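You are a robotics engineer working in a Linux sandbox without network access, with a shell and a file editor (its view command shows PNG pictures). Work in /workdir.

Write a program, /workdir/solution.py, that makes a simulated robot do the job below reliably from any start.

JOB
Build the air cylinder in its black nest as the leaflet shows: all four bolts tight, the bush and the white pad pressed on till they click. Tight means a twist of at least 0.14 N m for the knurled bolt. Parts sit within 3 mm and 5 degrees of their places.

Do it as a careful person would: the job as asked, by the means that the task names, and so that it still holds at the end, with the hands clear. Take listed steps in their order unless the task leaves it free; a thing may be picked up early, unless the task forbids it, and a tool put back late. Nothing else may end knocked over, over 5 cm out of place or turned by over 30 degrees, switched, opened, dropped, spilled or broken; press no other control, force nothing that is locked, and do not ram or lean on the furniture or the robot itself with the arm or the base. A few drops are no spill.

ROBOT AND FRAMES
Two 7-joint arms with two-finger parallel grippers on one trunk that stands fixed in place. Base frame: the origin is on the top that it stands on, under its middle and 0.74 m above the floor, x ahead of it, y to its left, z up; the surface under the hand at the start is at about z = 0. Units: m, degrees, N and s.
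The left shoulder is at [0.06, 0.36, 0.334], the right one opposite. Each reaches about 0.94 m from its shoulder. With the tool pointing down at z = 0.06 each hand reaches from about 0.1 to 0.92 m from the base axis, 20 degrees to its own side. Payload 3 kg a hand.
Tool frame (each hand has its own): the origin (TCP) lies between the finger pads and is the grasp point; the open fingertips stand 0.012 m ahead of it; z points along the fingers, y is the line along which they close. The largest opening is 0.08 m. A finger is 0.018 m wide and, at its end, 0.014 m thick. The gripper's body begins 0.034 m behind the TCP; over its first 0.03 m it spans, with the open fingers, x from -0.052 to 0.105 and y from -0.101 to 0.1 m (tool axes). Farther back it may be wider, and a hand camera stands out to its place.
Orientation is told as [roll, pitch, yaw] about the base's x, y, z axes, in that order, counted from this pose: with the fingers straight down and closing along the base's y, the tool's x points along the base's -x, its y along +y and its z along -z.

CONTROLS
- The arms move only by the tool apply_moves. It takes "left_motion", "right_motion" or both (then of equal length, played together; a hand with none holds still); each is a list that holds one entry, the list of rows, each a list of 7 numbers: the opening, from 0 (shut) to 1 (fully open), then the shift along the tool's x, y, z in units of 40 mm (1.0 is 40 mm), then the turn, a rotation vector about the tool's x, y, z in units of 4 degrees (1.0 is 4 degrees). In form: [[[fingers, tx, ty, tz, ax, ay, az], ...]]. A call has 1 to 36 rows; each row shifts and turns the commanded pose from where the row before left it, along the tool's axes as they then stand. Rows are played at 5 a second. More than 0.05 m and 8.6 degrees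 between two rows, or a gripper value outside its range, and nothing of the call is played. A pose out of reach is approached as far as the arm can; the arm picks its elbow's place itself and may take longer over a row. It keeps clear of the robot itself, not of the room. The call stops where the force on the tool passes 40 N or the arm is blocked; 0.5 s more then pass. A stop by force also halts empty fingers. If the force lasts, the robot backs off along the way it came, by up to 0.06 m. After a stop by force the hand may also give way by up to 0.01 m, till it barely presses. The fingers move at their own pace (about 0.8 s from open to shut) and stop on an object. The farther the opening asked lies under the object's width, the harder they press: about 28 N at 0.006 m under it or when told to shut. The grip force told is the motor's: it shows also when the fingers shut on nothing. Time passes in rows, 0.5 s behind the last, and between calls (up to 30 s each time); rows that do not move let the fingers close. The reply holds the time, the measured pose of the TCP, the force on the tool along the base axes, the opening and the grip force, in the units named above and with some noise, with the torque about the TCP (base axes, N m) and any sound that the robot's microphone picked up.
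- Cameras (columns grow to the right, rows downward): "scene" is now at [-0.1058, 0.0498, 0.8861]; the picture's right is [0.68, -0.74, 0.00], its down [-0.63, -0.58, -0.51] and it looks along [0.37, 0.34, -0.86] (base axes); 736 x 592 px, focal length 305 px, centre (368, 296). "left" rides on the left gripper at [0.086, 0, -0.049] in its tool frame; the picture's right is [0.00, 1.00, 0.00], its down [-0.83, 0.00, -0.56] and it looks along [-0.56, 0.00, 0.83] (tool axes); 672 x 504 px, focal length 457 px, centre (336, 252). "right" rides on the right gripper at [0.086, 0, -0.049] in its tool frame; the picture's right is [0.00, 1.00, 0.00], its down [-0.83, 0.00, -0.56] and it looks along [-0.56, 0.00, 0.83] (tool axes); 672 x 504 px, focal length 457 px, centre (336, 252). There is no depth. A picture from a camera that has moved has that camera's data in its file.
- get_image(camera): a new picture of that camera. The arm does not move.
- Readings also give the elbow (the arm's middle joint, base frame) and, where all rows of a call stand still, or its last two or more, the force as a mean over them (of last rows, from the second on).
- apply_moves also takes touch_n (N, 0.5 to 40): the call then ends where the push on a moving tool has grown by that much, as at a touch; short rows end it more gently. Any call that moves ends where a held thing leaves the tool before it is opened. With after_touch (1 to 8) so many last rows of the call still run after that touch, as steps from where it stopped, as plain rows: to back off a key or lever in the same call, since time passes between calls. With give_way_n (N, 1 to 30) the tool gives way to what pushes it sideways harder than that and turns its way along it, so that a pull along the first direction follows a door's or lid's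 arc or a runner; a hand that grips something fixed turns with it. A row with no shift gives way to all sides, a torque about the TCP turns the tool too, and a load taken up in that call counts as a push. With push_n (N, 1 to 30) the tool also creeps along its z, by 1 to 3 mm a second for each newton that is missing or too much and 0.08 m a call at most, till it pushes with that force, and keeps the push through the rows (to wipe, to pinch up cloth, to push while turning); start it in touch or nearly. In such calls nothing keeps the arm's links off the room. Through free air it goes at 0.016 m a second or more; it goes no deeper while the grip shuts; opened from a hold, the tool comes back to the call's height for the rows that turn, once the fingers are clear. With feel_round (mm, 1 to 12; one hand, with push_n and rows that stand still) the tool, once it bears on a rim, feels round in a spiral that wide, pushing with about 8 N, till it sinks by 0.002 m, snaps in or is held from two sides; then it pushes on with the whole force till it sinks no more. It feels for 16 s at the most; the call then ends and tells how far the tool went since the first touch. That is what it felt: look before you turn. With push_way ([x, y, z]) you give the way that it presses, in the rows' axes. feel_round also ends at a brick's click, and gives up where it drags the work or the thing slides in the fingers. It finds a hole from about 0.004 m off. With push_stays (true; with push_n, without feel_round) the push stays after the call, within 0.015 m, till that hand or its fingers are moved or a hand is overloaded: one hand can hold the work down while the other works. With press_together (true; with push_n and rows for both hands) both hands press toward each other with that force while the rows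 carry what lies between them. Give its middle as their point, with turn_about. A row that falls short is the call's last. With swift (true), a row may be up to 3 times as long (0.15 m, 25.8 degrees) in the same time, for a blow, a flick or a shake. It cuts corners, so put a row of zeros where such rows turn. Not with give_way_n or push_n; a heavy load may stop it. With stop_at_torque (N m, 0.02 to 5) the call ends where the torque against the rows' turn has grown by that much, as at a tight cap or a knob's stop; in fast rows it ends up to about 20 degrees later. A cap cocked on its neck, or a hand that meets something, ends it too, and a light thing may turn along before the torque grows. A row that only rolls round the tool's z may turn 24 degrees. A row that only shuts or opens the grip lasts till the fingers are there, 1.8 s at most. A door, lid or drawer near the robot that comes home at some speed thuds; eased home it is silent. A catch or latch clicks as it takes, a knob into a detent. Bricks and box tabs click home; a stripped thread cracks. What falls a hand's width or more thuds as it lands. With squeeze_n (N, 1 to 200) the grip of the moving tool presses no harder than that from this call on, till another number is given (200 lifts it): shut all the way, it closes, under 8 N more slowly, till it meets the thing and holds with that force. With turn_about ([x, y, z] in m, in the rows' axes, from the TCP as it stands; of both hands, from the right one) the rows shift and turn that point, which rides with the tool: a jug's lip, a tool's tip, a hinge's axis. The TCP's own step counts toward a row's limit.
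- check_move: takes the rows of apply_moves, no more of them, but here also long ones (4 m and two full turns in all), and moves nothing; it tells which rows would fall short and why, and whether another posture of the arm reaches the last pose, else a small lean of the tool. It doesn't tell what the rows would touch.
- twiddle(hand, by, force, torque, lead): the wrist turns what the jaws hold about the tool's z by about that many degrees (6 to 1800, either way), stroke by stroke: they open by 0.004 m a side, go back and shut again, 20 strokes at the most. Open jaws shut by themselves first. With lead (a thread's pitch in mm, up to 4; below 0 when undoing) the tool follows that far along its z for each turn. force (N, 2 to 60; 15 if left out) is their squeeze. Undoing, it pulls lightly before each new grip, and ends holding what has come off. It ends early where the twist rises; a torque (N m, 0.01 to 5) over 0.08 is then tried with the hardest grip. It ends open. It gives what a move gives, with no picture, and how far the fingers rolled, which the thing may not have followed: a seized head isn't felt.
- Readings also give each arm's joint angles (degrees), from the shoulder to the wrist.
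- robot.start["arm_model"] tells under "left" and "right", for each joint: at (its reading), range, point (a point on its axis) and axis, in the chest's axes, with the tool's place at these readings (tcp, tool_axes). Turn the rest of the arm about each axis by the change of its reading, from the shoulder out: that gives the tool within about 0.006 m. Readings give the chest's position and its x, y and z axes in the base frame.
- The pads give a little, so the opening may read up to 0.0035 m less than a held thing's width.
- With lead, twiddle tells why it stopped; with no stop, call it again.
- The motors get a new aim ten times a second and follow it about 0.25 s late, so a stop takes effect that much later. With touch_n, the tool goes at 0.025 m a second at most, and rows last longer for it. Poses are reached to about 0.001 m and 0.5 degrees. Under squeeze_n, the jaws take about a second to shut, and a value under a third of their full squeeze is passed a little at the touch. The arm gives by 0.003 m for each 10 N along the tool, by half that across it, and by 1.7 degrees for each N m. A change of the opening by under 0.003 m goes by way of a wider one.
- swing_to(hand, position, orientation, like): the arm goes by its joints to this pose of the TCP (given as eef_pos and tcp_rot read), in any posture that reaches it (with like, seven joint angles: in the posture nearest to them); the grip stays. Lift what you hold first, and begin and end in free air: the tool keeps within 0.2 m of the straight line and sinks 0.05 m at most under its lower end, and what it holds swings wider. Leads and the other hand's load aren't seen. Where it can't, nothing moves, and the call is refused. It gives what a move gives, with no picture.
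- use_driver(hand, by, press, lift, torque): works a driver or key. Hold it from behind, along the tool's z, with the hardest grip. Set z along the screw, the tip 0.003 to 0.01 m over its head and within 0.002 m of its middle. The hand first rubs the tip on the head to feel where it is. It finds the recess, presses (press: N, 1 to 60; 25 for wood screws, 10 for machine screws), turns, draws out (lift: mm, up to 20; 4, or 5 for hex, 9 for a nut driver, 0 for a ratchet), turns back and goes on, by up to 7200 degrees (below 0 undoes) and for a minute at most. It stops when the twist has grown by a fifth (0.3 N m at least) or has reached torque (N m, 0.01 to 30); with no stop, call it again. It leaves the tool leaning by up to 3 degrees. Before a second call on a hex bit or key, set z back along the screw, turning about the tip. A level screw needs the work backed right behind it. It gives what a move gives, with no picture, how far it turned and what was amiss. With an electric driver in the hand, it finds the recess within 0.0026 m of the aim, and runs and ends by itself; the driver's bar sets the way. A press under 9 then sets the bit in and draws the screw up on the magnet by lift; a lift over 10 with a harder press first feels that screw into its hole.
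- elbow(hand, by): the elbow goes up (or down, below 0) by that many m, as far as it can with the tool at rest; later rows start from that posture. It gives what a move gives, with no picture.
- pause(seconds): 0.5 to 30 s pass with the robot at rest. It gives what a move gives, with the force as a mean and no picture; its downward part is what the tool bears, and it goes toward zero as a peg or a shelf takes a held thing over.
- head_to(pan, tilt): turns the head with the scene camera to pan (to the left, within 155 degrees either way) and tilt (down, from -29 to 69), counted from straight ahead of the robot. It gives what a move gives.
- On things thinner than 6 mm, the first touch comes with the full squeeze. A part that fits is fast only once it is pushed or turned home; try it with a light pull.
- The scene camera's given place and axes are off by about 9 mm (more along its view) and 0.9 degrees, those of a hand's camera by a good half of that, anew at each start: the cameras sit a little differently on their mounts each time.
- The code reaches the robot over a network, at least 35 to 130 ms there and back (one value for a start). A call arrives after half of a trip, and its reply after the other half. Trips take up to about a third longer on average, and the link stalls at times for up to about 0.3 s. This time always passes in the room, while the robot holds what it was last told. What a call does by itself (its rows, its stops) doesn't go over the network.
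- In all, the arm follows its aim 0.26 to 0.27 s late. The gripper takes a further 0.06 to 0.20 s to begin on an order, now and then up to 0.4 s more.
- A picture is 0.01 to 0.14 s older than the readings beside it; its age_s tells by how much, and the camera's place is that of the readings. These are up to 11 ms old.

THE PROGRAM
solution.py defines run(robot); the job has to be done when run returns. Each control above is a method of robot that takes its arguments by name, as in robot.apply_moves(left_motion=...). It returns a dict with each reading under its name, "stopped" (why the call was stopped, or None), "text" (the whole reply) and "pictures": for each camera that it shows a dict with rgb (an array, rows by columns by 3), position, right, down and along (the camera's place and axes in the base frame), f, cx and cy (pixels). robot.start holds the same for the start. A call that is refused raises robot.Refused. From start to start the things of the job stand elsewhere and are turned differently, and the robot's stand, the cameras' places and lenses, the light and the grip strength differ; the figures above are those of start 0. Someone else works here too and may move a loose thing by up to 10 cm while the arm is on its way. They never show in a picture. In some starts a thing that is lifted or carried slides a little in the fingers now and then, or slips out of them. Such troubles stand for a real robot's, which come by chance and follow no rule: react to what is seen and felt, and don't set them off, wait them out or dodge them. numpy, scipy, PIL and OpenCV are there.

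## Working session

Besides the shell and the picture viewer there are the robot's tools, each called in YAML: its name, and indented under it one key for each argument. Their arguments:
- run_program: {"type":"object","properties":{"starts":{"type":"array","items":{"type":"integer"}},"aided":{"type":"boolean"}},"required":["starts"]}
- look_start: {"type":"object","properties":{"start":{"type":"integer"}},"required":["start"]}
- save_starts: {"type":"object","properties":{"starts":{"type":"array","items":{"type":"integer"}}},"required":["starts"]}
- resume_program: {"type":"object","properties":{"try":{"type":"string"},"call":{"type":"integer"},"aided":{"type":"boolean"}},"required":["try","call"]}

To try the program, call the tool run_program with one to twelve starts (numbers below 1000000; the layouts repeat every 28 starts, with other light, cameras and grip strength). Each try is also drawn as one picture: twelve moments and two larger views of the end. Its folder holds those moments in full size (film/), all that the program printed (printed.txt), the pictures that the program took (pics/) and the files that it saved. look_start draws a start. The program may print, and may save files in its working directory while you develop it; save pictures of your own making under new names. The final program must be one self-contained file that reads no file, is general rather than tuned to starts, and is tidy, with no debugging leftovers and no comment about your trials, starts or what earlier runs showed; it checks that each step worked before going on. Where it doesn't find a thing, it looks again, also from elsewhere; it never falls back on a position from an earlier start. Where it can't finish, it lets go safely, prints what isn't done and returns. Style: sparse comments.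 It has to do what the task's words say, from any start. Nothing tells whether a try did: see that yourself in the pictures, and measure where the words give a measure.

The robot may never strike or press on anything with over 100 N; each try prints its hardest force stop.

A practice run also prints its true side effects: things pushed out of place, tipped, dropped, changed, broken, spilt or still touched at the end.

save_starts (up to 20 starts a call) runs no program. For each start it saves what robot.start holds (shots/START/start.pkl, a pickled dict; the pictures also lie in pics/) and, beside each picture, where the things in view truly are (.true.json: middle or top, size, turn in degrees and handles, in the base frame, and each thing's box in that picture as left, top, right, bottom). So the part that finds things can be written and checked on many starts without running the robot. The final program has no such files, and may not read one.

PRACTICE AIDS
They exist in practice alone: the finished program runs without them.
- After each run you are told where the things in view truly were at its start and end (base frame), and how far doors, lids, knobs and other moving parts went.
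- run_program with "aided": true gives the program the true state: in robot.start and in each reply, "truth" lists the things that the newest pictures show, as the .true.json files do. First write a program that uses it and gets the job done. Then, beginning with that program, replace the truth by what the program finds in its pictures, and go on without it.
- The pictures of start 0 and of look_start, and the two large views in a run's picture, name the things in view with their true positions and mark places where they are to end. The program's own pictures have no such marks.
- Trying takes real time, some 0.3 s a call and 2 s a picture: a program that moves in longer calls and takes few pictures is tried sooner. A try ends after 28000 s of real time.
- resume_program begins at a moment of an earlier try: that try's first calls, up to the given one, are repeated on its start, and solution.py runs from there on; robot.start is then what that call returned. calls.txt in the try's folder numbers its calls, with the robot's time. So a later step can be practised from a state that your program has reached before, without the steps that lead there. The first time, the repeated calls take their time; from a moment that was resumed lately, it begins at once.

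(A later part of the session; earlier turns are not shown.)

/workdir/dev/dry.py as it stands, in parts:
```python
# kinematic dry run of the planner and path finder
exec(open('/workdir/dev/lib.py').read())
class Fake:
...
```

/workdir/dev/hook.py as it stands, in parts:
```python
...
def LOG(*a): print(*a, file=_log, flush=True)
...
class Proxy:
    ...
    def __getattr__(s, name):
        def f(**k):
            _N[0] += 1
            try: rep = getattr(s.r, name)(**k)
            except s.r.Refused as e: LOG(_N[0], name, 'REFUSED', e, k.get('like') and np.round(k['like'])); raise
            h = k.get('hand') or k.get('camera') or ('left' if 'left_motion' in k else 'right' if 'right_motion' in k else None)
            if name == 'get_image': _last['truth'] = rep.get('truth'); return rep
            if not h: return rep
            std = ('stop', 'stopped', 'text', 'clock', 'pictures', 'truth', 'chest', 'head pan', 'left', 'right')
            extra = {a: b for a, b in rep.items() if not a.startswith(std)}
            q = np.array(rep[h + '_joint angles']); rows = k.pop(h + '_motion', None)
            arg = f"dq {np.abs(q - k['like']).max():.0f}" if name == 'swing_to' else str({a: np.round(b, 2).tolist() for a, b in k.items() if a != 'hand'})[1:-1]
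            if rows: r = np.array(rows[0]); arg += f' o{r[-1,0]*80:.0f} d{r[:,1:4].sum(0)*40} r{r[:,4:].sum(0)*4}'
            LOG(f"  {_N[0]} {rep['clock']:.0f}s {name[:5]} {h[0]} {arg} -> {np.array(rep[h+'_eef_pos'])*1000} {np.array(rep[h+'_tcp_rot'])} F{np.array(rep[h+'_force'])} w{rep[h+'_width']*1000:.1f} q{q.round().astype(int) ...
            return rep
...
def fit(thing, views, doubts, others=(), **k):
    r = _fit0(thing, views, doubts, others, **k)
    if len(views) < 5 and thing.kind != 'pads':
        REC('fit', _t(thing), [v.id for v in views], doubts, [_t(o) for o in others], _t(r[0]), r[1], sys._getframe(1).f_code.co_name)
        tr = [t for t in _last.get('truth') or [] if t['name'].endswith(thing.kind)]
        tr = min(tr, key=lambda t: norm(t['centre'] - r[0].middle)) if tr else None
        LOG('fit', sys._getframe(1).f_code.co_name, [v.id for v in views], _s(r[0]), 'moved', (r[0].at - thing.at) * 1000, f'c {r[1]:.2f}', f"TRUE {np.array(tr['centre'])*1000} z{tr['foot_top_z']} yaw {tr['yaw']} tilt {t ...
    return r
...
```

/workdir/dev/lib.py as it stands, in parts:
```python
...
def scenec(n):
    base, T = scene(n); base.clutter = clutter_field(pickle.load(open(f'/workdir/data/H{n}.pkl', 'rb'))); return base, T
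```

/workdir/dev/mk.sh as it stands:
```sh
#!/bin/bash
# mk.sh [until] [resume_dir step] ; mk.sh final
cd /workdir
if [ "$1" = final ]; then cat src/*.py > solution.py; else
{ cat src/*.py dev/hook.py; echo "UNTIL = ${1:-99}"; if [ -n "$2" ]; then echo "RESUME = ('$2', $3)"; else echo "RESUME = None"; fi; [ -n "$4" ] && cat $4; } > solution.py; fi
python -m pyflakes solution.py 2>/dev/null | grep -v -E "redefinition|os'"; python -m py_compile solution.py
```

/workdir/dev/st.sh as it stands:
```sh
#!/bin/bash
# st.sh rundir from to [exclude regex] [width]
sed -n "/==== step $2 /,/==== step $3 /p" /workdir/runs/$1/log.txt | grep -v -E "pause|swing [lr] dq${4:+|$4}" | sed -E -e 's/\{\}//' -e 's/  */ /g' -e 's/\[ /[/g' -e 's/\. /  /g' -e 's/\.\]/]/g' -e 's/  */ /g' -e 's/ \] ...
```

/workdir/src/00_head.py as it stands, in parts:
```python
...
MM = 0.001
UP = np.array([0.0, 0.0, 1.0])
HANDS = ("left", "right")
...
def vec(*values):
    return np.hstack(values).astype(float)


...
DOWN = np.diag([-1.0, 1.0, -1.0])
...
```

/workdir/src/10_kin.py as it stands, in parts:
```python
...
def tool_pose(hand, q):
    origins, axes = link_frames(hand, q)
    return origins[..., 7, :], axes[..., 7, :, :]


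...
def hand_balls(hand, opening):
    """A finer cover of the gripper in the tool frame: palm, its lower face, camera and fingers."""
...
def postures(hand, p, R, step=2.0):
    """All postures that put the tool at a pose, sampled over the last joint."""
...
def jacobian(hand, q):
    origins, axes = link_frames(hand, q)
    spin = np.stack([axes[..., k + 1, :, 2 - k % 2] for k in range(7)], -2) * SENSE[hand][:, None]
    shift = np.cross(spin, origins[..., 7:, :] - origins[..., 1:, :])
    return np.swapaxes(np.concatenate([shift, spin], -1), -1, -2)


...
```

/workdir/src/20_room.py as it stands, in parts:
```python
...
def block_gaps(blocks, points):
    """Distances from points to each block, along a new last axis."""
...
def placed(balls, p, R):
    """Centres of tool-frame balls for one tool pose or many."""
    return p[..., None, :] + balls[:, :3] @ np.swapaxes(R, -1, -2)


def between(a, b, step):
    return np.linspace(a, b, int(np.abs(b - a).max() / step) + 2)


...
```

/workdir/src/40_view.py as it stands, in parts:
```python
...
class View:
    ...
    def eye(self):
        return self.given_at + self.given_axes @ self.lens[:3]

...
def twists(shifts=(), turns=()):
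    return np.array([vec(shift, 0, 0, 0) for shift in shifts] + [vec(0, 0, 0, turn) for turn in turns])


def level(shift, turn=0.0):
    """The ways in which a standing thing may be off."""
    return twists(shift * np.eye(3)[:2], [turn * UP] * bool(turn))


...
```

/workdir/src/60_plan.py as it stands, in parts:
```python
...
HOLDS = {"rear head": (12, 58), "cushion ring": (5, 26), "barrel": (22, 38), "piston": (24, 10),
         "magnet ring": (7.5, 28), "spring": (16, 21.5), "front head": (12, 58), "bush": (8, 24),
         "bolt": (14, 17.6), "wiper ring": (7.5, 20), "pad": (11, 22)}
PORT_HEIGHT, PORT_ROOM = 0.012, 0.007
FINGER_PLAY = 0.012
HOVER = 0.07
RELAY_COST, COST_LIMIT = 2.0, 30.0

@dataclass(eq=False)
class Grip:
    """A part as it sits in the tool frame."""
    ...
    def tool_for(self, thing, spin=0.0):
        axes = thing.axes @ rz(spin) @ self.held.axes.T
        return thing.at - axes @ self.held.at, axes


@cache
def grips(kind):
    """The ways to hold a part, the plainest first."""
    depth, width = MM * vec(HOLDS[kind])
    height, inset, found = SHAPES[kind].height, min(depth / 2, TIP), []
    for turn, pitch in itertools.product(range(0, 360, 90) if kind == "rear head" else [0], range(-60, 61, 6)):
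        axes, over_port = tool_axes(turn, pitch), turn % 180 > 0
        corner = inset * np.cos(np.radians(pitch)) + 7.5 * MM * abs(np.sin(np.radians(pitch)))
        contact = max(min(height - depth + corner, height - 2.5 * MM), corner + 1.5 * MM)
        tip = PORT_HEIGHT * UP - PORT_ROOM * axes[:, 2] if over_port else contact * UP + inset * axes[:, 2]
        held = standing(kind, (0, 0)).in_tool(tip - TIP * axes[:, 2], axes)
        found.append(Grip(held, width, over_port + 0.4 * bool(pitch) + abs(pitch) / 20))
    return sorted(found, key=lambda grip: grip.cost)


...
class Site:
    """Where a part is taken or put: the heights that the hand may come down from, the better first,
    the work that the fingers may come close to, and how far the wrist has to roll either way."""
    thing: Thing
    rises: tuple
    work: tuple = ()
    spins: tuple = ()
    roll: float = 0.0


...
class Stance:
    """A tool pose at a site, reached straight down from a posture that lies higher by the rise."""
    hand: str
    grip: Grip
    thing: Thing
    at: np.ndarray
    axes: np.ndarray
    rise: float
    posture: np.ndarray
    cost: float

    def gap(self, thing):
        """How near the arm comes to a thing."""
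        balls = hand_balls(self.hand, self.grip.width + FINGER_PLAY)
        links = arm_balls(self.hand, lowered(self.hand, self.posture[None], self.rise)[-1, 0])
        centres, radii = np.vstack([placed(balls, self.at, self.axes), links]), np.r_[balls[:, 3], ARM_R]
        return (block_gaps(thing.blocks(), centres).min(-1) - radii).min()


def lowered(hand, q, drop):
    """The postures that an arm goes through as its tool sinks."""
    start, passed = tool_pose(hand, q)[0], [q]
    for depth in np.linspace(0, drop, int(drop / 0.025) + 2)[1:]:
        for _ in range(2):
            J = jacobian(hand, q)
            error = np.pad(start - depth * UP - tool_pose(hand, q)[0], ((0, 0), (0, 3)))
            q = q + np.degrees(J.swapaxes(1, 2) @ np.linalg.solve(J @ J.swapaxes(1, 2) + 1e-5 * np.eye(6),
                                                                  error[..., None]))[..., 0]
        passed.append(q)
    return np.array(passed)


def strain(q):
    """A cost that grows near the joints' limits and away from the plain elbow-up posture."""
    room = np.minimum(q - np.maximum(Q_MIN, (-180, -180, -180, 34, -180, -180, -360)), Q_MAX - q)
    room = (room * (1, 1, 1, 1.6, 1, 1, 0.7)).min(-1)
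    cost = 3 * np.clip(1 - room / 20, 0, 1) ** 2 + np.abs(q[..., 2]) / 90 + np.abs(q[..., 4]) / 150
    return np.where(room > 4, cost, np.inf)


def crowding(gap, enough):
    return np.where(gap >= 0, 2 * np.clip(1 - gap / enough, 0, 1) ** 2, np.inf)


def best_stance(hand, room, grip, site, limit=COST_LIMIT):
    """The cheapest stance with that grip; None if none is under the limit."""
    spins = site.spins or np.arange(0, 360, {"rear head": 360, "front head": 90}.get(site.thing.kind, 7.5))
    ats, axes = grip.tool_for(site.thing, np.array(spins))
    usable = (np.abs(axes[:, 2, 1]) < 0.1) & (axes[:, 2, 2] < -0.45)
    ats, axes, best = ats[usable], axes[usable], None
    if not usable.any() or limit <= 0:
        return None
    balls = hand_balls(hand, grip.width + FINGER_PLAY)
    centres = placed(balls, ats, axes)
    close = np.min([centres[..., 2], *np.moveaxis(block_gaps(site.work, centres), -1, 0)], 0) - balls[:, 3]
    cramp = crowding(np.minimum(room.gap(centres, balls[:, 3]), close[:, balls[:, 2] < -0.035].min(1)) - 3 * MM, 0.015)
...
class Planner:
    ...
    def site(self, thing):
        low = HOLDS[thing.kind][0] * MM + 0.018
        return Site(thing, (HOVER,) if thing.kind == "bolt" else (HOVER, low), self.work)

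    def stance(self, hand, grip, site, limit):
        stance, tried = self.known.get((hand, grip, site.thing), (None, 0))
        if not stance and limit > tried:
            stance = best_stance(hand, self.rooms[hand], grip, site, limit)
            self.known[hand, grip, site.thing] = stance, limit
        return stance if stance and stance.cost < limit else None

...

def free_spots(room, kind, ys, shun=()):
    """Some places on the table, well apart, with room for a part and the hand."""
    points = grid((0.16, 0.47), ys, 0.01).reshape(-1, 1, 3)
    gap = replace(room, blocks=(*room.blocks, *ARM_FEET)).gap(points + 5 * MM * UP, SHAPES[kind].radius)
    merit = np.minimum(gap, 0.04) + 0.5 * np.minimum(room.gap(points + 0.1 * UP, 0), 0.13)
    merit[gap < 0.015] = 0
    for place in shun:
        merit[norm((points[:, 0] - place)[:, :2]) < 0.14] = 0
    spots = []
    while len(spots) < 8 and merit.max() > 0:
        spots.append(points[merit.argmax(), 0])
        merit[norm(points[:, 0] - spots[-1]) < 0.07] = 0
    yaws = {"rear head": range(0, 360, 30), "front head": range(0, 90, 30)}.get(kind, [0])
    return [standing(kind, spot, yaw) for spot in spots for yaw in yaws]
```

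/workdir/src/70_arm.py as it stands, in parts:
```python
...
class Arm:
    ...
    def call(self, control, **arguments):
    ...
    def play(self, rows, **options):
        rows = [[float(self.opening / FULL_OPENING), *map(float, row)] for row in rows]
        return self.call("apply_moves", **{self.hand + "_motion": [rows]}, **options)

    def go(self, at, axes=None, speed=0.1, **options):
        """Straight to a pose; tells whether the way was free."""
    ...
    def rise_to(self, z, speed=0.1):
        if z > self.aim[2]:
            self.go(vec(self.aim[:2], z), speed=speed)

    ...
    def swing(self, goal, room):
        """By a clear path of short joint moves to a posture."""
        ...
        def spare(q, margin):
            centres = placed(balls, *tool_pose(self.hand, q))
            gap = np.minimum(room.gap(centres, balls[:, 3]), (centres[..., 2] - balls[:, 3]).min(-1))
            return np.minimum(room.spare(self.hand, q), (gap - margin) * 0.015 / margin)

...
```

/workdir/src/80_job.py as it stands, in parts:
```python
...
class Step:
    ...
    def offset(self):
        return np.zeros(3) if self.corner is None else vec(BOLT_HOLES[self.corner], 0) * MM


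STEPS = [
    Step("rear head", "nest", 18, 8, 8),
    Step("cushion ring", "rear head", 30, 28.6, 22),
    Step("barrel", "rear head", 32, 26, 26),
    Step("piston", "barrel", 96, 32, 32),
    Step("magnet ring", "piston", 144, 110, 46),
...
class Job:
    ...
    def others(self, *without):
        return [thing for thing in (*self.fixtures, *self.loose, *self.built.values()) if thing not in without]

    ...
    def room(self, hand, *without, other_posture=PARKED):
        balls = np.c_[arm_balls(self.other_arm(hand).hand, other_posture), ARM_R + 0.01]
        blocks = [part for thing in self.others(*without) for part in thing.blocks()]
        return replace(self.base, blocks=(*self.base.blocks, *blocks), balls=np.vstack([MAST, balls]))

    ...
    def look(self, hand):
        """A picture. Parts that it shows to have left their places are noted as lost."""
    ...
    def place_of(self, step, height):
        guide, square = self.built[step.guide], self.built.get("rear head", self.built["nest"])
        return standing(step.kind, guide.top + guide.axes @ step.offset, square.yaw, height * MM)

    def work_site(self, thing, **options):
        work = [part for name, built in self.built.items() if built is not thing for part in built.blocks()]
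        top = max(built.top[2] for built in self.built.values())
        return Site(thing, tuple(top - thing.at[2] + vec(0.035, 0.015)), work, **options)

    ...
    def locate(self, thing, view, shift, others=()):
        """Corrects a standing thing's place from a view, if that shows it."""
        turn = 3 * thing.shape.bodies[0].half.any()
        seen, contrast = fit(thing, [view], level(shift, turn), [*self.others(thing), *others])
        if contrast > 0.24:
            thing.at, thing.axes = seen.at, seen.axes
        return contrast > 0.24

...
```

```bash
cd /workdir && python - <<'E'
p='src/60_plan.py'; s=open(p).read()
s=s.replace('''def grips(kind):
    """The ways to hold a part, the plainest first."""
    depth, width = MM * vec(HOLDS[kind])
''','''def grips(kind, depth=None):
    """The ways to hold a part, the plainest first."""
    depth, width = depth or MM * HOLDS[kind][0], MM * HOLDS[kind][1]
''')
s=s.replace("and how far the wrist has to roll either way.","and how far the part is to be turned either way.").replace("    roll: float = 0.0\n","    sweep: float = 0.0\n")
a=s.index("def lowered("); b=s.index("def strain(")
s=s[:a]+'''def followed(hand, q, ats, axes):
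    """The postures that an arm goes through as its tool follows some poses."""
    passed = []
    for at, goal in zip(ats, axes):
        for _ in range(2):
            J, (p, R) = jacobian(hand, q), tool_pose(hand, q)
            error = np.c_[at - p, np.cross(R, goal, axis=-2).sum(-1) / 2]
            q = q + np.degrees(J.swapaxes(1, 2) @ np.linalg.solve(J @ J.swapaxes(1, 2) + 1e-5 * np.eye(6),
                                                                  error[..., None]))[..., 0]
        passed.append(q)
    return np.array(passed)


def lowered(hand, q, drop):
    at, axes = tool_pose(hand, q[0])
    return followed(hand, q, between(at, at - drop * UP, 0.025), itertools.repeat(axes))


'''+s[b:]
a=s.index("    ats, axes = grip.tool_for(site.thing, np.array(spins))"); b=s.index("@dataclass\nclass Move")
s=s[:a]+'''    middle = int(np.ceil(site.sweep / 18))
    ats, axes = grip.tool_for(site.thing, np.add.outer(spins, np.linspace(-1, 1, 2 * middle + 1) * site.sweep))
    usable = (np.abs(axes[:, 0, 2, 1]) < 0.1) & (axes[:, 0, 2, 2] < -0.45)
    ats, axes, best = ats[usable], axes[usable], None
    if not usable.any() or limit <= 0:
        return None
    balls = hand_balls(hand, grip.width + (STROKE_PLAY if site.sweep else FINGER_PLAY))
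    centres = placed(balls, ats, axes)
    close = np.min([centres[..., 2], *np.moveaxis(block_gaps(site.work, centres), -1, 0)], (0, 2)) - balls[:, 3]
    gap = np.minimum(room.gap(centres, balls[:, 3]).min(1), close[:, balls[:, 2] < -0.035].min(1))
    cramp = np.where(close.min(1) < 1.5 * MM * bool(site.sweep), np.inf, crowding(gap - 3 * MM, 0.015))
    for (extra, rise), k in itertools.product(enumerate(site.rises), np.argsort(cramp)):
        cost, pose = cramp[k] + 1.5 * extra, (ats[k, middle], axes[k, middle])
        q = postures(hand, pose[0] + rise * UP, pose[1], 3.0) if cost < limit else np.zeros((0, 7))
        q = q[cost + strain(q) + 0.2 < limit]
        if not len(q):
            continue
        passed = lowered(hand, q, rise)
        costs = cost + np.abs(np.diff(passed, axis=0)).max((0, 2)) / 20
        swept = [followed(hand, passed[-1], ats[k, middle::way], axes[k, middle::way])[-1] for way in (1, -1) if middle]
        passed = np.array([passed[0], passed[len(passed) // 2], passed[-1], *swept])
        costs += strain(passed).max(0) * (2 if site.sweep else 1)
        passed, costs = passed[:, costs < limit], costs[costs < limit]
        if len(costs):
            costs += crowding(room.spare(hand, passed).min(0), 0.025)
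            if costs.min() < limit:
                limit = costs.min()
                best = Stance(hand, grip, site.thing, *pose, rise, passed[0, costs.argmin()], limit, site.sweep)
    return best


'''+s[b:]
s=s.replace("    posture: np.ndarray\n    cost: float\n","    posture: np.ndarray\n    cost: float\n    sweep: float\n")
s=s.replace("FINGER_PLAY = 0.012\n","FINGER_PLAY, STROKE_PLAY = 0.012, 0.005\n")
s=s.replace('''def free_spots(''','''def turning_stance(rooms, site, heading):
    """The stance for the longest strokes on a bolt that lies in that heading from the rod."""
    best, limit = None, COST_LIMIT
    for sweep, grip, hand in itertools.product((50, 40, 30, 20), grips("bolt", 9 * MM), HANDS):
        spins = [heading + side + aside for side in (0, 180) for aside in range(sweep - 50, 51 - sweep, 10)]
        cost = 2 * grip.cost + 100 / sweep
        if stance := best_stance(hand, rooms[hand], grip, replace(site, spins=spins, sweep=sweep), limit - cost):
            best, limit = stance, stance.cost + cost
    return best


def free_spots(''')
open(p,'w').write(s)
E
cat dev/dry.py; cat > /tmp/t.py <<'E'
exec(open('/workdir/dev/lib.py').read())
for n in map(int,sys.argv[1:]):
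    base,T=scenec(n); nest=[t for t in T if t.kind=='nest'][0]
    job=Job.__new__(Job); job.base=base; job.fixtures=[T[-1]]; job.loose=[t for t in T if t.kind in('pad','wiper ring')]; job.lost=[]; job.built={'nest':nest}
    class A: pass
    job.arms={h:A() for h in HANDS}
    for h in HANDS: job.arms[h].hand=h
    for s in STEPS[:12]: job.built[s.name]=job.place_of(s,s.seat)
    print(n,nest.at[:2],'wall',round(base.left_wall,2))
    for s in STEPS[8:12]:
        b=job.built[s.name]; b.at[2]=.018; t0=time.time()
        rooms={h:job.room(h,*job.built.values()) for h in HANDS}
        st=turning_stance(rooms,replace(job.work_site(b),rises=(.035,)),np.degrees(np.arctan2(s.offset[1],s.offset[0])))
        print('  ',st and (st.hand,st.sweep,Rotation.from_matrix(st.axes@DOWN).as_euler('xyz',degrees=True).round()[1:].tolist(),st.posture.round().astype(int).tolist(),round(float(st.cost),1)),round(time.time()-t0,1))
E
OMP_NUM_THREADS=1 python /tmp/t.py 0 1 6 9
```

```text
# kinematic dry run of the planner and path finder
exec(open('/workdir/dev/lib.py').read())
class Fake:
    class Refused(Exception): pass
    def __init__(s): s.start={}; s.n=0; [s.start.update(s.rep(h,PARKED)) for h in HANDS]
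    def rep(s,h,q):
        p,R=tool_pose(h,vec(q)); return {h+'_joint angles':vec(q),h+'_eef_pos':p,h+'_tcp_rot':Rotation.from_matrix(R@DOWN).as_euler('xyz',degrees=True),h+'_width':.06,'stopped':None}
    def swing_to(s,hand,like,**k): s.n+=1; return s.rep(hand,like)
for n in map(int,sys.argv[1:]):
    base,T=scenec(n); base.left_wall+=.005; f=Fake(); job=Job(f); job.base=base; job.built={'nest':T[0]}; job.fixtures=[T[-1]]; job.loose=T[1:-1]; out=[]; t0=time.time(); tp=0
    for step in STEPS:
        for _ in range(5):
            try: t1=time.time(); m=job.plan(step); tp+=time.time()-t1
            except Trouble: out.append('NONE-'+step.kind); job.loose.remove([t for t in job.loose if t.kind==step.kind][0]); break
            arm=job.arms[m.take.hand]; final=m.put.thing.at[2]>0; p=round(np.degrees(np.arcsin(m.take.grip.held.axis[0])))
            s=f"{arm.hand[0]}{p or ''}:{m.take.cost:.0f}/{m.put.cost:.0f}"
            try: job.swing(arm.hand,m.take.posture)
            except Trouble: s+='NOPATH1'; arm.readings.update(f.rep(arm.hand,m.take.posture))
            job.loose.remove(m.take.thing); arm.held=m.take.grip.held
            try: job.swing(arm.hand,m.put.posture)
            except Trouble: s+='NOPATH2'; arm.readings.update(f.rep(arm.hand,m.put.posture))
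            arm.held=None; out.append(s if final else f'[{m.take.thing.kind[:4]} {s}]')
            if final: break
            job.loose.append(m.put.thing)
        job.built[step.name]=job.place_of(step,step.seat)
    print(n,*out,'swings',f.n,'cpu',round(tp),round(time.time()-t0-tp),flush=True)
0 [0.33 0.47] wall 0.79
   ('left', 40, [12.0, 35.0], [-29, -18, 4, 162, 5, 48, 7], 1.0) 0.8
   ('left', 30, [24.0, 25.0], [-28, -20, 8, 163, 5, 62, 1], 1.4) 2.8
   ('left', 50, [0.0, -45.0], [-79, -74, 76, 166, 72, 78, -110], 4.4) 1.2
   ('left', 50, [0.0, -45.0], [-87, -84, 76, 170, 75, 87, -122], 6.6) 2.9
1 [0.33 0.47] wall 0.79
   ('left', 40, [12.0, 35.0], [-29, -18, 5, 162, 5, 48, 7], 1.0) 0.9
   ('left', 30, [24.0, 25.0], [-28, -20, 8, 163, 5, 62, 1], 1.4) 4.0
   ('left', 50, [0.0, -45.0], [-79, -74, 76, 166, 72, 78, -110], 4.4) 1.2
   ('left', 50, [0.0, -45.0], [-87, -84, 76, 170, 75, 87, -122], 6.5) 2.5
6 [0.33 0.36] wall 0.69
   ('right', 40, [6.0, -145.0], [68, 56, 3, 56, -6, 63, -143], 0.7) 0.5
   ('right', 40, [0.0, -145.0], [58, 47, 19, 74, -15, 62, -137], 1.3) 0.2
   ('right', 50, [0.0, 135.0], [69, 49, -2, 67, 1, 64, -68], 0.9) 0.1
   ('right', 50, [0.0, 135.0], [60, 59, 23, 53, -21, 72, -56], 1.5) 0.1
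9 [0.33 0.26] wall 0.59
   ('right', 40, [0.0, 55.0], [67, 37, -2, 87, 1, 55, 10], 0.5) 0.1
   ('right', 40, [0.0, 55.0], [67, 28, 1, 103, -1, 49, 13], 0.5) 0.1
   ('right', 50, [0.0, 135.0], [64, 31, 0, 99, 0, 51, -71], 0.8) 0.1
   ('right', 50, [0.0, 135.0], [67, 34, 3, 92, -2, 53, -65], 1.0) 0.1
```

```bash
cd /workdir && sed -i "s/ w{rep\[h+'_width'\]\*1000:.1f} q/ T{np.array(rep[h+'_ft_torque'])*100} w{rep[h+'_width']*1000:.1f} q/" dev/hook.py && sed -i "s/-e 's\/\\\\{\\\\}\/\/'/-e 's\/\\\\{\\\\}\/\/' -e \"s\/ \${NT:-T}\\\\[[^]]*\\\\]\/\/\"/" dev/lg.sh dev/st.sh && cat > dev/e8.py <<'E'
def _stroke(arm, bolt, sweep, speed, shut, first, **k):
    up = UP @ arm.aim_axes; n = int(np.ceil(2 * sweep / speed)); o, c = .0227 / .08, shut / .08
    fwd = vec(-0.6 * MM * up / .04, -2 * sweep * up / 4) / n
    rows = [vec(o, fwd * 0)] + [vec(o, -fwd * (.5 if first else 1))] * n + [vec(o, fwd * 0), vec(c, fwd * 0)] + [vec(c, fwd)] * n
    about = (vec(bolt.at[:2], arm.aim[2]) - arm.aim) @ arm.aim_axes
    return arm.call('apply_moves', **{arm.hand + '_motion': [np.array(rows).tolist()]}, turn_about=about.tolist(), **({'swift': True} if speed > 8.6 else {}), **k)
def _tighten(s, step):
    bolt = s.built[step.name]; rooms = {h: s.room(h, *s.built.values()) for h in HANDS}
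    z = bolt.at[2]; bolt.at[2] = .018
    st = turning_stance(rooms, replace(s.work_site(bolt), rises=(.035,)), np.degrees(np.arctan2(step.offset[1], step.offset[0]))); bolt.at[2] = z
    arm = s.arms[st.hand]; LOG('>> tighten', step.name, st.sweep, st.posture.round()); s.swing(st.hand, st.posture)
    before = bolt.at.copy(); s.locate(bolt, s.look(st.hand), 1.5 * MM); at = st.at + bolt.at - before
    arm.grip(.0237); arm.go(at, st.axes, touch_n=5)
    speed, shut = [(8.5, .0145), (17, .0145), (25, .0135), (17, .0)][step.corner]
    for k in range(60):
        r = _stroke(arm, bolt, st.sweep, speed, shut, k == 0, stop_at_torque=0.1)
        if k % 4 == 0 or r['stopped']:
            v = s.look(st.hand); bolt.at[2] = fit(bolt, [v], twists([3 * MM * UP, *0.5 * MM * np.eye(3)[:2]]), s.others(bolt))[0].at[2]
        if r['stopped']: break
    up = UP @ arm.aim_axes
    arm.grip(.0237); arm.go(at, st.axes); arm.grip(0)
    about = ((vec(bolt.at[:2], arm.aim[2]) - arm.aim) @ arm.aim_axes).tolist()
    for k in range(5):
        arm.play([vec(0, 0, 0, -2 * up / 4)] * 3, turn_about=about); fit(bolt, [s.look(st.hand)], level(MM), s.others(bolt))
    arm.grip(.0237); bolt.at[2] = .018
    arm.rise_to(at[2] + st.rise); arm.grip(.08)
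def _do(s, step):
    if step is not STEPS[11]: return
    s.built[step.name] = s.place_of(step, 24); s.loose = [t for t in s.loose if t.kind != 'bolt']
    for b in STEPS[8:12]: _tighten(s, b)
Job.do = _do
E
dev/mk.sh 99 020_start112 11 dev/e8.py; cat dev/lg.sh | cut -c1-200
```

```text
#!/bin/bash
# lg.sh rundir regex [width]
grep -E "$2" /workdir/runs/$1/log.txt | sed -E -e 's/"(left|right) joints allow[^]]*\],? ?//' -e 's/\{\}//' -e "s/ ${NT:-T}\[[^]]*\]//" -e 's/  */ /g' -e 's/\[ /[/g' -e 's/\. /  /g' -e 's/\.\]/]/g' -e
```

resume_program:
  try: "020_start112"
  call: 570
  aided: true

```text
start 112: the program ran to its end; ended at 950 s after 79 calls; force stops 0; side effects: ac bolt1 is still touched; picture: runs/021_start112/film.png
truly, at the start (base frame, m): cushion ring middle [0.42, 0.61, 0.005], turned 142.0 degrees; cylinder barrel middle [0.265, 0.58, 0.035], turned 174.0 degrees; piston middle [0.357, 0.616, 0.056], turned -27.0 degrees; return spring middle [0.358, 0.563, 0.02], turned -76.0 degrees; wiper ring middle [0.192, 0.305, 0.005], turned -6.0 degrees; guide bush middle [0.433, 0.4, 0.011], turned -18.0 degrees; clamp pad middle [0.269, 0.267, 0.011], turned -99.0 degrees; knurled bolt middle [0.358, 0.328, 0.067], turned 103.0 degrees; knurled bolt middle [0.368, 0.283, 0.067], turned 103.0 degrees; knurled bolt middle [0.378, 0.24, 0.067], turned 103.0 degrees; knurled bolt middle [0.389, 0.196, 0.067], turned 103.0 degrees; leaflet middle [0.587, 0.552, 0.133], turned -91.0 degrees; leaflet middle [0.584, -0.21, 0.133], turned -90.0 degrees; spark guard middle [0.36, 0.093, 0.029], turned -86.0 degrees; end stop middle [0.3, 0.075, 0.018], turned 90.0 degrees; bolt block middle [0.373, 0.262, 0.028], turned -77.0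 degrees
truly, at the end (base frame, m): rear head middle [0.322, 0.465, 0.02], turned -91.0 degrees; cylinder barrel middle [0.329, 0.465, 0.061], turned 161.0 degrees; piston middle [0.33, 0.465, 0.088], turned -21.0 degrees; front head middle [0.329, 0.465, 0.102], turned -1.0 degrees; wiper ring middle [0.192, 0.305, 0.005], turned -6.0 degrees; guide bush middle [0.33, 0.466, 0.111], turned -4.0 degrees; clamp pad middle [0.269, 0.267, 0.011], turned -99.0 degrees; knurled bolt middle [0.308, 0.487, 0.085], turned 133.0 degrees; knurled bolt middle [0.308, 0.444, 0.085], turned 37.0 degrees; knurled bolt middle [0.351, 0.443, 0.085], turned 131.0 degrees; bolt block middle [0.373, 0.262, 0.028], turned -77.0 degrees; leaflet middle [0.587, 0.552, 0.133], turned -91.0 degrees; probe cradle middle [0.215, 0.124, 0.012], turned -87.0 degrees; spark guard middle [0.36, 0.093, 0.029], turned -86.0 degrees; end stop middle [0.3, 0.075, 0.018], turned 90.0 degrees; probe cradle middle [0.215, 0.064, 0.012], turned -92.0 degrees
    result = getattr(arr, method)(*args, **kwds)
numpy._core._exceptions._UFuncOutputCastingError: Cannot cast ufunc 'multiply' output from dtype('float64') to dtype('bool') with casting rule 'same_kind'
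```

```bash
cd /workdir; sed -i "s/np.round(b, 2).tolist()/np.round(np.float64(b), 2).tolist()/" dev/hook.py; cat > dev/tw.sh <<'E'
#!/bin/bash
grep -v -E "pause|swing|err " /workdir/runs/$1/log.txt | sed -E -e "s/'turn_about': \[[^]]*\],? ?//" -e "s/'stop_at_torque'/st/; s/'swift': 1.0,?//; s/apply//; s/ d\[[^]]*\] r\[[^]]*\]//" -e 's/fit _tighten \[[0-9]*\] bolt//; s/yaw [-0-9.]* lean.* moved \[[^]]*\]//' -e 's/  */ /g; s/\[ /[/g; s/\. / /g; s/\.\]/]/g; s/ \]/]/g; s/-0([] ])/0\1/g; s/ \((left|right) hand\)//' | cut -c1-${2:-170}
E
chmod +x dev/tw.sh; dev/tw.sh 021_start112 | head -60
```

```text
>> tighten bolt 1 40 [-29 -18 4 162 5 48 7]
fit locate [540] bolt [351.4 486.8 24.4] c 0.56 TRUE [352 487 85] z[0.024, 0.146] yaw 163.0 tilt 0
 541 729s l o24 -> [352.7 487.6 179.2] [0.1 12.1 34.9] F[0 0.4 0] T[-5 0 -4] w23.7 q[-27 -18 3 161 4 48 8] 
 542 731s l 'touch_n': 5 o24 -> [353.4 488 144.4] [0.1 12.1 34.9] F[-0.1 -0.1 -0.1] T[2 2 -1] w23.7 q[-27 -12 3 162 4 41 7] 
 543 736s l st: 0.1 o14 -> [353.7 486.5 144.6] [0 12.2 -5.2] F[-1.4 2.8 6.3] T[-2 -5 -2] w17.3 q[-23 -12 1 163 -8 40 -20] 
 [351.7 487 24.4] c 0.51 TRUE [352 487 85] z[0.024, 0.146] yaw 83.0 tilt 0
 546 744s l st: 0.1 o14 -> [353.9 486.3 144.6] [-0.1 12.2 -5.6] F[-0.4 -0.7 2.6] T[0 -3 2] w17.3 q[-21 -12 0 163 -8 40 -20] 
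 547 750s l st: 0.1 o14 -> [352.7 486.9 144.3] [-0.1 11.8 -5.2] F[3.3 -0.5 0.5] T[1 -7 -1] w17.6 q[-20 -12 -2 163 -9 40 -20] 
 548 756s l st: 0.1 o14 -> [353.5 486.9 144.6] [0.1 12 -5.4] F[-0.7 -0.1 3.8] T[-4 -2 -1] w17.5 q[-22 -12 1 163 -8 40 -20] 
 549 762s l st: 0.1 o14 -> [353.3 487 144.7] [-0.1 12.1 -5.4] F[-1.1 -1.3 3] T[-4 -3 1] w17.4 q[-21 -12 -1 163 -9 40 -20] 
 [351.8 486.9 23] c 0.50 TRUE [352 487 84] z[0.023, 0.145] yaw 122.0 tilt 0
 552 769s l st: 0.1 o14 -> [353.1 486.5 144.1] [0.1 12.1 -5.2] F[-2.5 2.7 0.3] T[2 5 1] w17.5 q[-20 -12 -2 163 -9 40 -19] 
 553 775s l st: 0.1 o14 -> [353.5 487 144.1] [0 12 -5] F[-1.7 -1.4 3.4] T[-5 -3 1] w17.4 q[-22 -12 0 163 -8 40 -20] 
 554 780s l st: 0.1 o14 -> [353.6 487 144.1] [-0.1 12 -5.3] F[-0.9 0.2 2.5] T[2 3 4] w17.5 q[-21 -12 -1 163 -9 40 -20] 
 555 786s l st: 0.1 o14 -> [353.3 486.8 144.5] [0.1 12.2 -5.2] F[-3.1 2.9 4] T[-1 8 -1] w17.4 q[-20 -12 -2 163 -9 40 -19] 
 [351.9 486.7 22.3] c 0.49 TRUE [352 487 83] z[0.022, 0.144] yaw 160.0 tilt 0
 558 794s l st: 0.1 o14 -> [353.1 487.3 145.1] [0 12.1 -5] F[0.2 -1.8 5] T[0 0 -2] w17.4 q[-19 -12 -3 163 -9 40 -19] 
 559 800s l st: 0.1 o14 -> [353.4 486.6 143.9] [-0.1 12 -5.1] F[-2.4 3.4 1] T[10 0 1] w17.4 q[-18 -12 -4 163 -10 40 -19] 
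 560 806s l st: 0.1 o14 -> [353.2 486.7 144.1] [-0.2 12 -5.2] F[0.1 0.9 0] T[2 1 -4] w17.4 q[-17 -12 -5 163 -10 40 -19] 
 561 812s l st: 0.1 o14 -> [353.9 486.6 144.4] [0 12.3 -5.3] F[-2.6 2.7 3.2] T[7 6 -1] w17.4 q[-16 -12 -6 163 -10 40 -18] 
 [352 487 21.4] c 0.51 TRUE [352 487 82] z[0.021, 0.143] yaw -160.0 tilt 0
 564 820s l st: 0.1 o14 -> [353.2 486.9 143.6] [0 12 -5.2] F[0.1 0.2 0.2] T[1 -3 3] w17.4 q[-16 -12 -6 163 -10 40 -18] 
 565 826s l st: 0.1 o14 -> [353.2 486.8 143.7] [-0.2 12 -5.3] F[-1.3 0.4 0] T[0 -2 -5] w17.5 q[-15 -12 -7 163 -10 40 -18] 
 566 831s l st: 0.1 o14 -> [353.5 486.7 144.3] [0 12.3 -5.4] F[-4.1 1.7 3.9] T[-2 5 -4] w17.4 q[-15 -12 -7 163 -11 40 -18] 
 567 838s l st: 0.1 o14 -> [353 486.9 144.3] [-0.1 12.1 -5.2] F[-2.5 0.3 1.9] T[0 3 -4] w17.4 q[-15 -12 -8 163 -11 40 -18] 
 [351.8 486.7 20.6] c 0.54 TRUE [352 487 81] z[0.02, 0.142] yaw -121.0 tilt 0
 570 845s l st: 0.1 o14 -> [353.5 486.6 144.5] [0 11.9 -5.3] F[2.1 3.2 2.4] T[3 -5 -5] w17.4 q[-14 -12 -8 163 -11 40 -18] 
 571 851s l st: 0.1 o14 -> [353.8 486.6 143.7] [0 12.1 -5.1] F[-2.3 0.7 2.2] T[-5 5 5] w17.4 q[-14 -12 -8 163 -11 40 -18] 
 572 857s l st: 0.1 o14 -> [353.4 486.3 143.6] [0 12 -5.2] F[-1.9 2.8 0.8] T[3 -2 1] w17.4 q[-14 -12 -9 163 -11 40 -18] 
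 573 863s l st: 0.1 o14 -> [354 486.9 144.6] [-0.2 12.3 -5.4] F[-1.7 0.4 3.3] T[-3 3 0] w17.4 q[-13 -12 -9 163 -11 41 -18] 
 [352 486.5 19.8] c 0.51 TRUE [352 487 80] z[0.019, 0.141] yaw -82.0 tilt 0
 576 870s l st: 0.1 o14 -> [353.4 486.7 144.2] [-0.1 12.2 -5.3] F[-1.9 0.9 2.8] T[1 2 -2] w17.5 q[-13 -12 -9 163 -11 40 -18] 
 577 876s l st: 0.1 o14 -> [353.4 486.5 144.7] [0.2 12.1 -5.1] F[-0.3 0.7 3] T[3 0 -5] w17.4 q[-13 -12 -9 163 -12 40 -17] 
 578 882s l st: 0.1 o14 -> [353.4 486.3 144.3] [0 12.1 -5] F[-1.7 2.8 2] T[0 3 -1] w17.4 q[-13 -12 -9 163 -12 40 -17] 
 579 888s l st: 0.1 o14 -> [353.1 486.3 144.2] [0.1 12.2 -5.2] F[0.2 3.4 3] T[2 2 -2] w17.4 q[-13 -12 -9 163 -12 40 -17] 
 [351.8 486.1 18.6] c 0.57 TRUE [352 486 79] z[0.018, 0.141] yaw -41.0 tilt 0
 582 896s l st: 0.1 o14 -> [353.5 486.8 144.1] [-0.1 12.3 -5.5] F[-1.9 -2 2.5] T[1 4 -1] w17.4 q[-13 -12 -10 163 -12 41 -18] 
 583 901s l st: 0.1 o14 -> [353.4 486.4 144.2] [0.1 12.2 -5] F[1.1 0.1 0.4] T[4 1 0] w17.4 q[-13 -12 -10 163 -12 40 -17] 
 584 908s l st: 0.1 o14 -> [354 485.8 144] [-0.1 12.2 -4.9] F[-2.5 2.7 3.4] T[0 6 3] w17.5 q[-12 -12 -10 163 -12 40 -17] 
 585 913s l st: 0.1 o14 -> [352.2 487.3 144.4] [0 12.2 54.9] F[0 0.1 0.4] T[-3 -2 3] w17.4 q[-17 -12 -10 164 6 40 24] stopped in row 16: the torque grew by the amount ask
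 [352 486.6 17.8] c 0.56 TRUE [352 486 79] z[0.018, 0.14] yaw 68.0 tilt 0
 588 916s l o24 -> [352.2 487.3 144.3] [0 12.2 55] F[-0.8 -0.3 0.3] T[-2 2 1] w23.1 q[-17 -12 -10 164 6 40 24] 
 589 917s l o24 -> [352.8 488.1 143.4] [-0.1 12.2 35.1] F[-0.1 -0.8 -0.2] T[0 -3 3] w23.1 q[-15 -12 -10 162 0 41 10] 
 590 919s l o0 -> [352.7 487.8 143.5] [-0.1 12.1 35.1] F[2.5 1.5 0.2] T[7 -4 1] w16.6 q[-15 -12 -10 163 0 41 10] 
 591 921s l o0 -> [352.3 487.1 143.6] [-0.2 12 29.3] F[0.8 0.2 -0.7] T[-1 1 4] w16.6 q[-15 -12 -10 163 -1 41 6] 
 [351.1 486.3 17.8] c 0.54 TRUE [351 486 79] z[0.018, 0.14] yaw 63.0 tilt 0
 594 923s l o0 -> [352.1 486.9 143.8] [-0.2 12 23.3] F[0.8 1.3 -0.6] T[0 3 8] w16.6 q[-14 -12 -10 163 -3 41 2] 
 [351 486.3 17.8] c 0.50 TRUE [351 486 79] z[0.018, 0.14] yaw 57.0 tilt 0
 597 925s l o0 -> [352.1 486.8 143.8] [-0.2 11.9 17.3] F[0.2 -0.6 0] T[-4 -3 6] w16.6 q[-14 -12 -10 163 -5 41 -2] 
 [351 486.3 17.8] c 0.53 TRUE [351 486 79] z[0.018, 0.14] yaw 51.0 tilt 0
 600 928s l o0 -> [352.3 486.4 143.9] [0 12 11.5] F[0.3 0.1 -0.6] T[2 0 8] w16.6 q[-14 -12 -10 163 -7 41 -6] 
 [351.2 486 17.8] c 0.52 TRUE [351 486 79] z[0.018, 0.14] yaw 45.0 tilt 0
 603 930s l o0 -> [352.2 486.4 143.9] [-0.1 12 5.4] F[1.5 0.5 0] T[-1 -5 6] w16.6 q[-13 -12 -10 163 -8 41 -10] 
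 [350.9 486.1 17.8] c 0.54 TRUE [351 486 79] z[0.018, 0.14] yaw 39.0 tilt 0
 606 933s l o24 -> [352.3 486.4 144.6] [-0.1 12 5.4] F[0.6 -0.2 -0.3] T[0 1 1] w24.0 q[-13 -12 -10 163 -8 41 -10] 
 607 934s l o24 -> [351.9 486.6 178.3] [-0.1 11.9 5.4] F[0.7 0.2 -0.5] T[1 2 1] w24.0 q[-13 -18 -10 162 -8 48 -10] 
 608 936s l o80 -> [352 486.5 178.5] [-0.1 12 5.4] F[-0.1 0.6 -0.8] T[0 3 -2] w79.2 q[-13 -18 -10 162 -8 48 -10] 
>> tighten bolt 2 40 [-27 -16 4 159 8 66 7]
fit locate [612] bolt [308.2 443.8 23.7] c 0.56 TRUE [308 444 85] z[0.024, 0.146] yaw 117.0 tilt 0
 613 945s l o24 -> [311.2 445.4 179] [-0.2 30 35] F[0.1 0.7 -0.6] T[-1 -2 -2] w24.0 q[-26 -16 3 159 8 66 7] 
```

```bash
cd /workdir && python - <<'E'
p='dev/e8.py'; s=open(p).read()
a=s.index("    speed, shut = ["); b=s.index("    arm.grip(.0237); bolt.at[2] = .018")
s=s[:a]+'''    speed, shut = [(17, .0145), (25, .0145), (25, .0135), (17, .0)][step.corner]
    for k in range(50 * (not final)):
        r = _stroke(arm, bolt, st.sweep, speed, shut, k == 0, stop_at_torque=0.12)
        if k % 6 == 0 or r['stopped']:
            v = s.look(st.hand); bolt.at[2] = fit(bolt, [v], twists([3 * MM * UP, *0.5 * MM * np.eye(3)[:2]]), s.others(bolt))[0].at[2]
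        if r['stopped']:
            if bolt.at[2] < .0188: break
            arm.grip(.0237); arm.go(at, st.axes); _stroke(arm, bolt, st.sweep, 8.5, shut, True)
    for k in range(4 * final):
        up = UP @ arm.aim_axes; about = ((vec(bolt.at[:2], arm.aim[2]) - arm.aim) @ arm.aim_axes).tolist()
        arm.play([vec(0, 0, 0, 7.5 * up / 4)] * 4, turn_about=about); arm.grip(0)
        r = arm.play([vec(0, 0, 0, -2 * up / 4)] * 30, turn_about=about, stop_at_torque=.2)
        LOG('   Tz', [arm.call('pause', seconds=.5)[arm.hand + '_ft_torque'][2] for _ in range(4)])
        fit(bolt, [s.look(st.hand)], level(MM), s.others(bolt))
        if r['stopped']: break
        arm.grip(.0237); arm.aim, arm.aim_axes = arm.at, arm.axes; arm.go(at, st.axes)
    LOG('   head', [(t['centre'], t['yaw'], t['tilt']) for t in _last['truth'] if 'head' in t['name']])
'''+s[b:]
s=s.replace("def _tighten(s, step):","def _tighten(s, step, final):").replace("    for b in STEPS[8:12]: _tighten(s, b)","    for final in (0, 1, 1):\n        for b in STEPS[8:12]: _tighten(s, b, final)")
open(p,'w').write(s)
E
dev/mk.sh 99 020_start112 11 dev/e8.py
```

```text
(no output)
```

resume_program:
  try: "020_start112"
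  call: 570
  aided: true

```text
start 112: the program ran to its end; ended at 1538 s after 424 calls; force stops 0; side effects: none; picture: runs/022_start112/film.png
truly, at the start (base frame, m): cushion ring middle [0.42, 0.61, 0.005], turned 142.0 degrees; cylinder barrel middle [0.265, 0.58, 0.035], turned 174.0 degrees; piston middle [0.357, 0.616, 0.056], turned -27.0 degrees; return spring middle [0.358, 0.563, 0.02], turned -76.0 degrees; wiper ring middle [0.192, 0.305, 0.005], turned -6.0 degrees; guide bush middle [0.433, 0.4, 0.011], turned -18.0 degrees; clamp pad middle [0.269, 0.267, 0.011], turned -99.0 degrees; knurled bolt middle [0.358, 0.328, 0.067], turned 103.0 degrees; knurled bolt middle [0.368, 0.283, 0.067], turned 103.0 degrees; knurled bolt middle [0.378, 0.24, 0.067], turned 103.0 degrees; knurled bolt middle [0.389, 0.196, 0.067], turned 103.0 degrees; leaflet middle [0.587, 0.552, 0.133], turned -91.0 degrees; leaflet middle [0.584, -0.21, 0.133], turned -90.0 degrees; spark guard middle [0.36, 0.093, 0.029], turned -86.0 degrees; end stop middle [0.3, 0.075, 0.018], turned 90.0 degrees; bolt block middle [0.373, 0.262, 0.028], turned -77.0 degrees
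truly, at the end (base frame, m): rear head middle [0.322, 0.465, 0.02], turned -90.0 degrees; cylinder barrel middle [0.329, 0.465, 0.061], turned 163.0 degrees; piston middle [0.329, 0.465, 0.088], turned -15.0 degrees; front head middle [0.33, 0.465, 0.101], turned 0.0 degrees; clamp pad middle [0.269, 0.267, 0.011], turned -99.0 degrees; knurled bolt middle [0.308, 0.487, 0.079], turned 140.0 degrees; knurled bolt middle [0.308, 0.444, 0.079], turned -168.0 degrees; knurled bolt middle [0.351, 0.444, 0.079], turned 135.0 degrees; knurled bolt middle [0.351, 0.486, 0.079], turned 31.0 degrees; bolt block middle [0.373, 0.262, 0.028], turned -77.0 degrees; leaflet middle [0.587, 0.552, 0.133], turned -91.0 degrees
```

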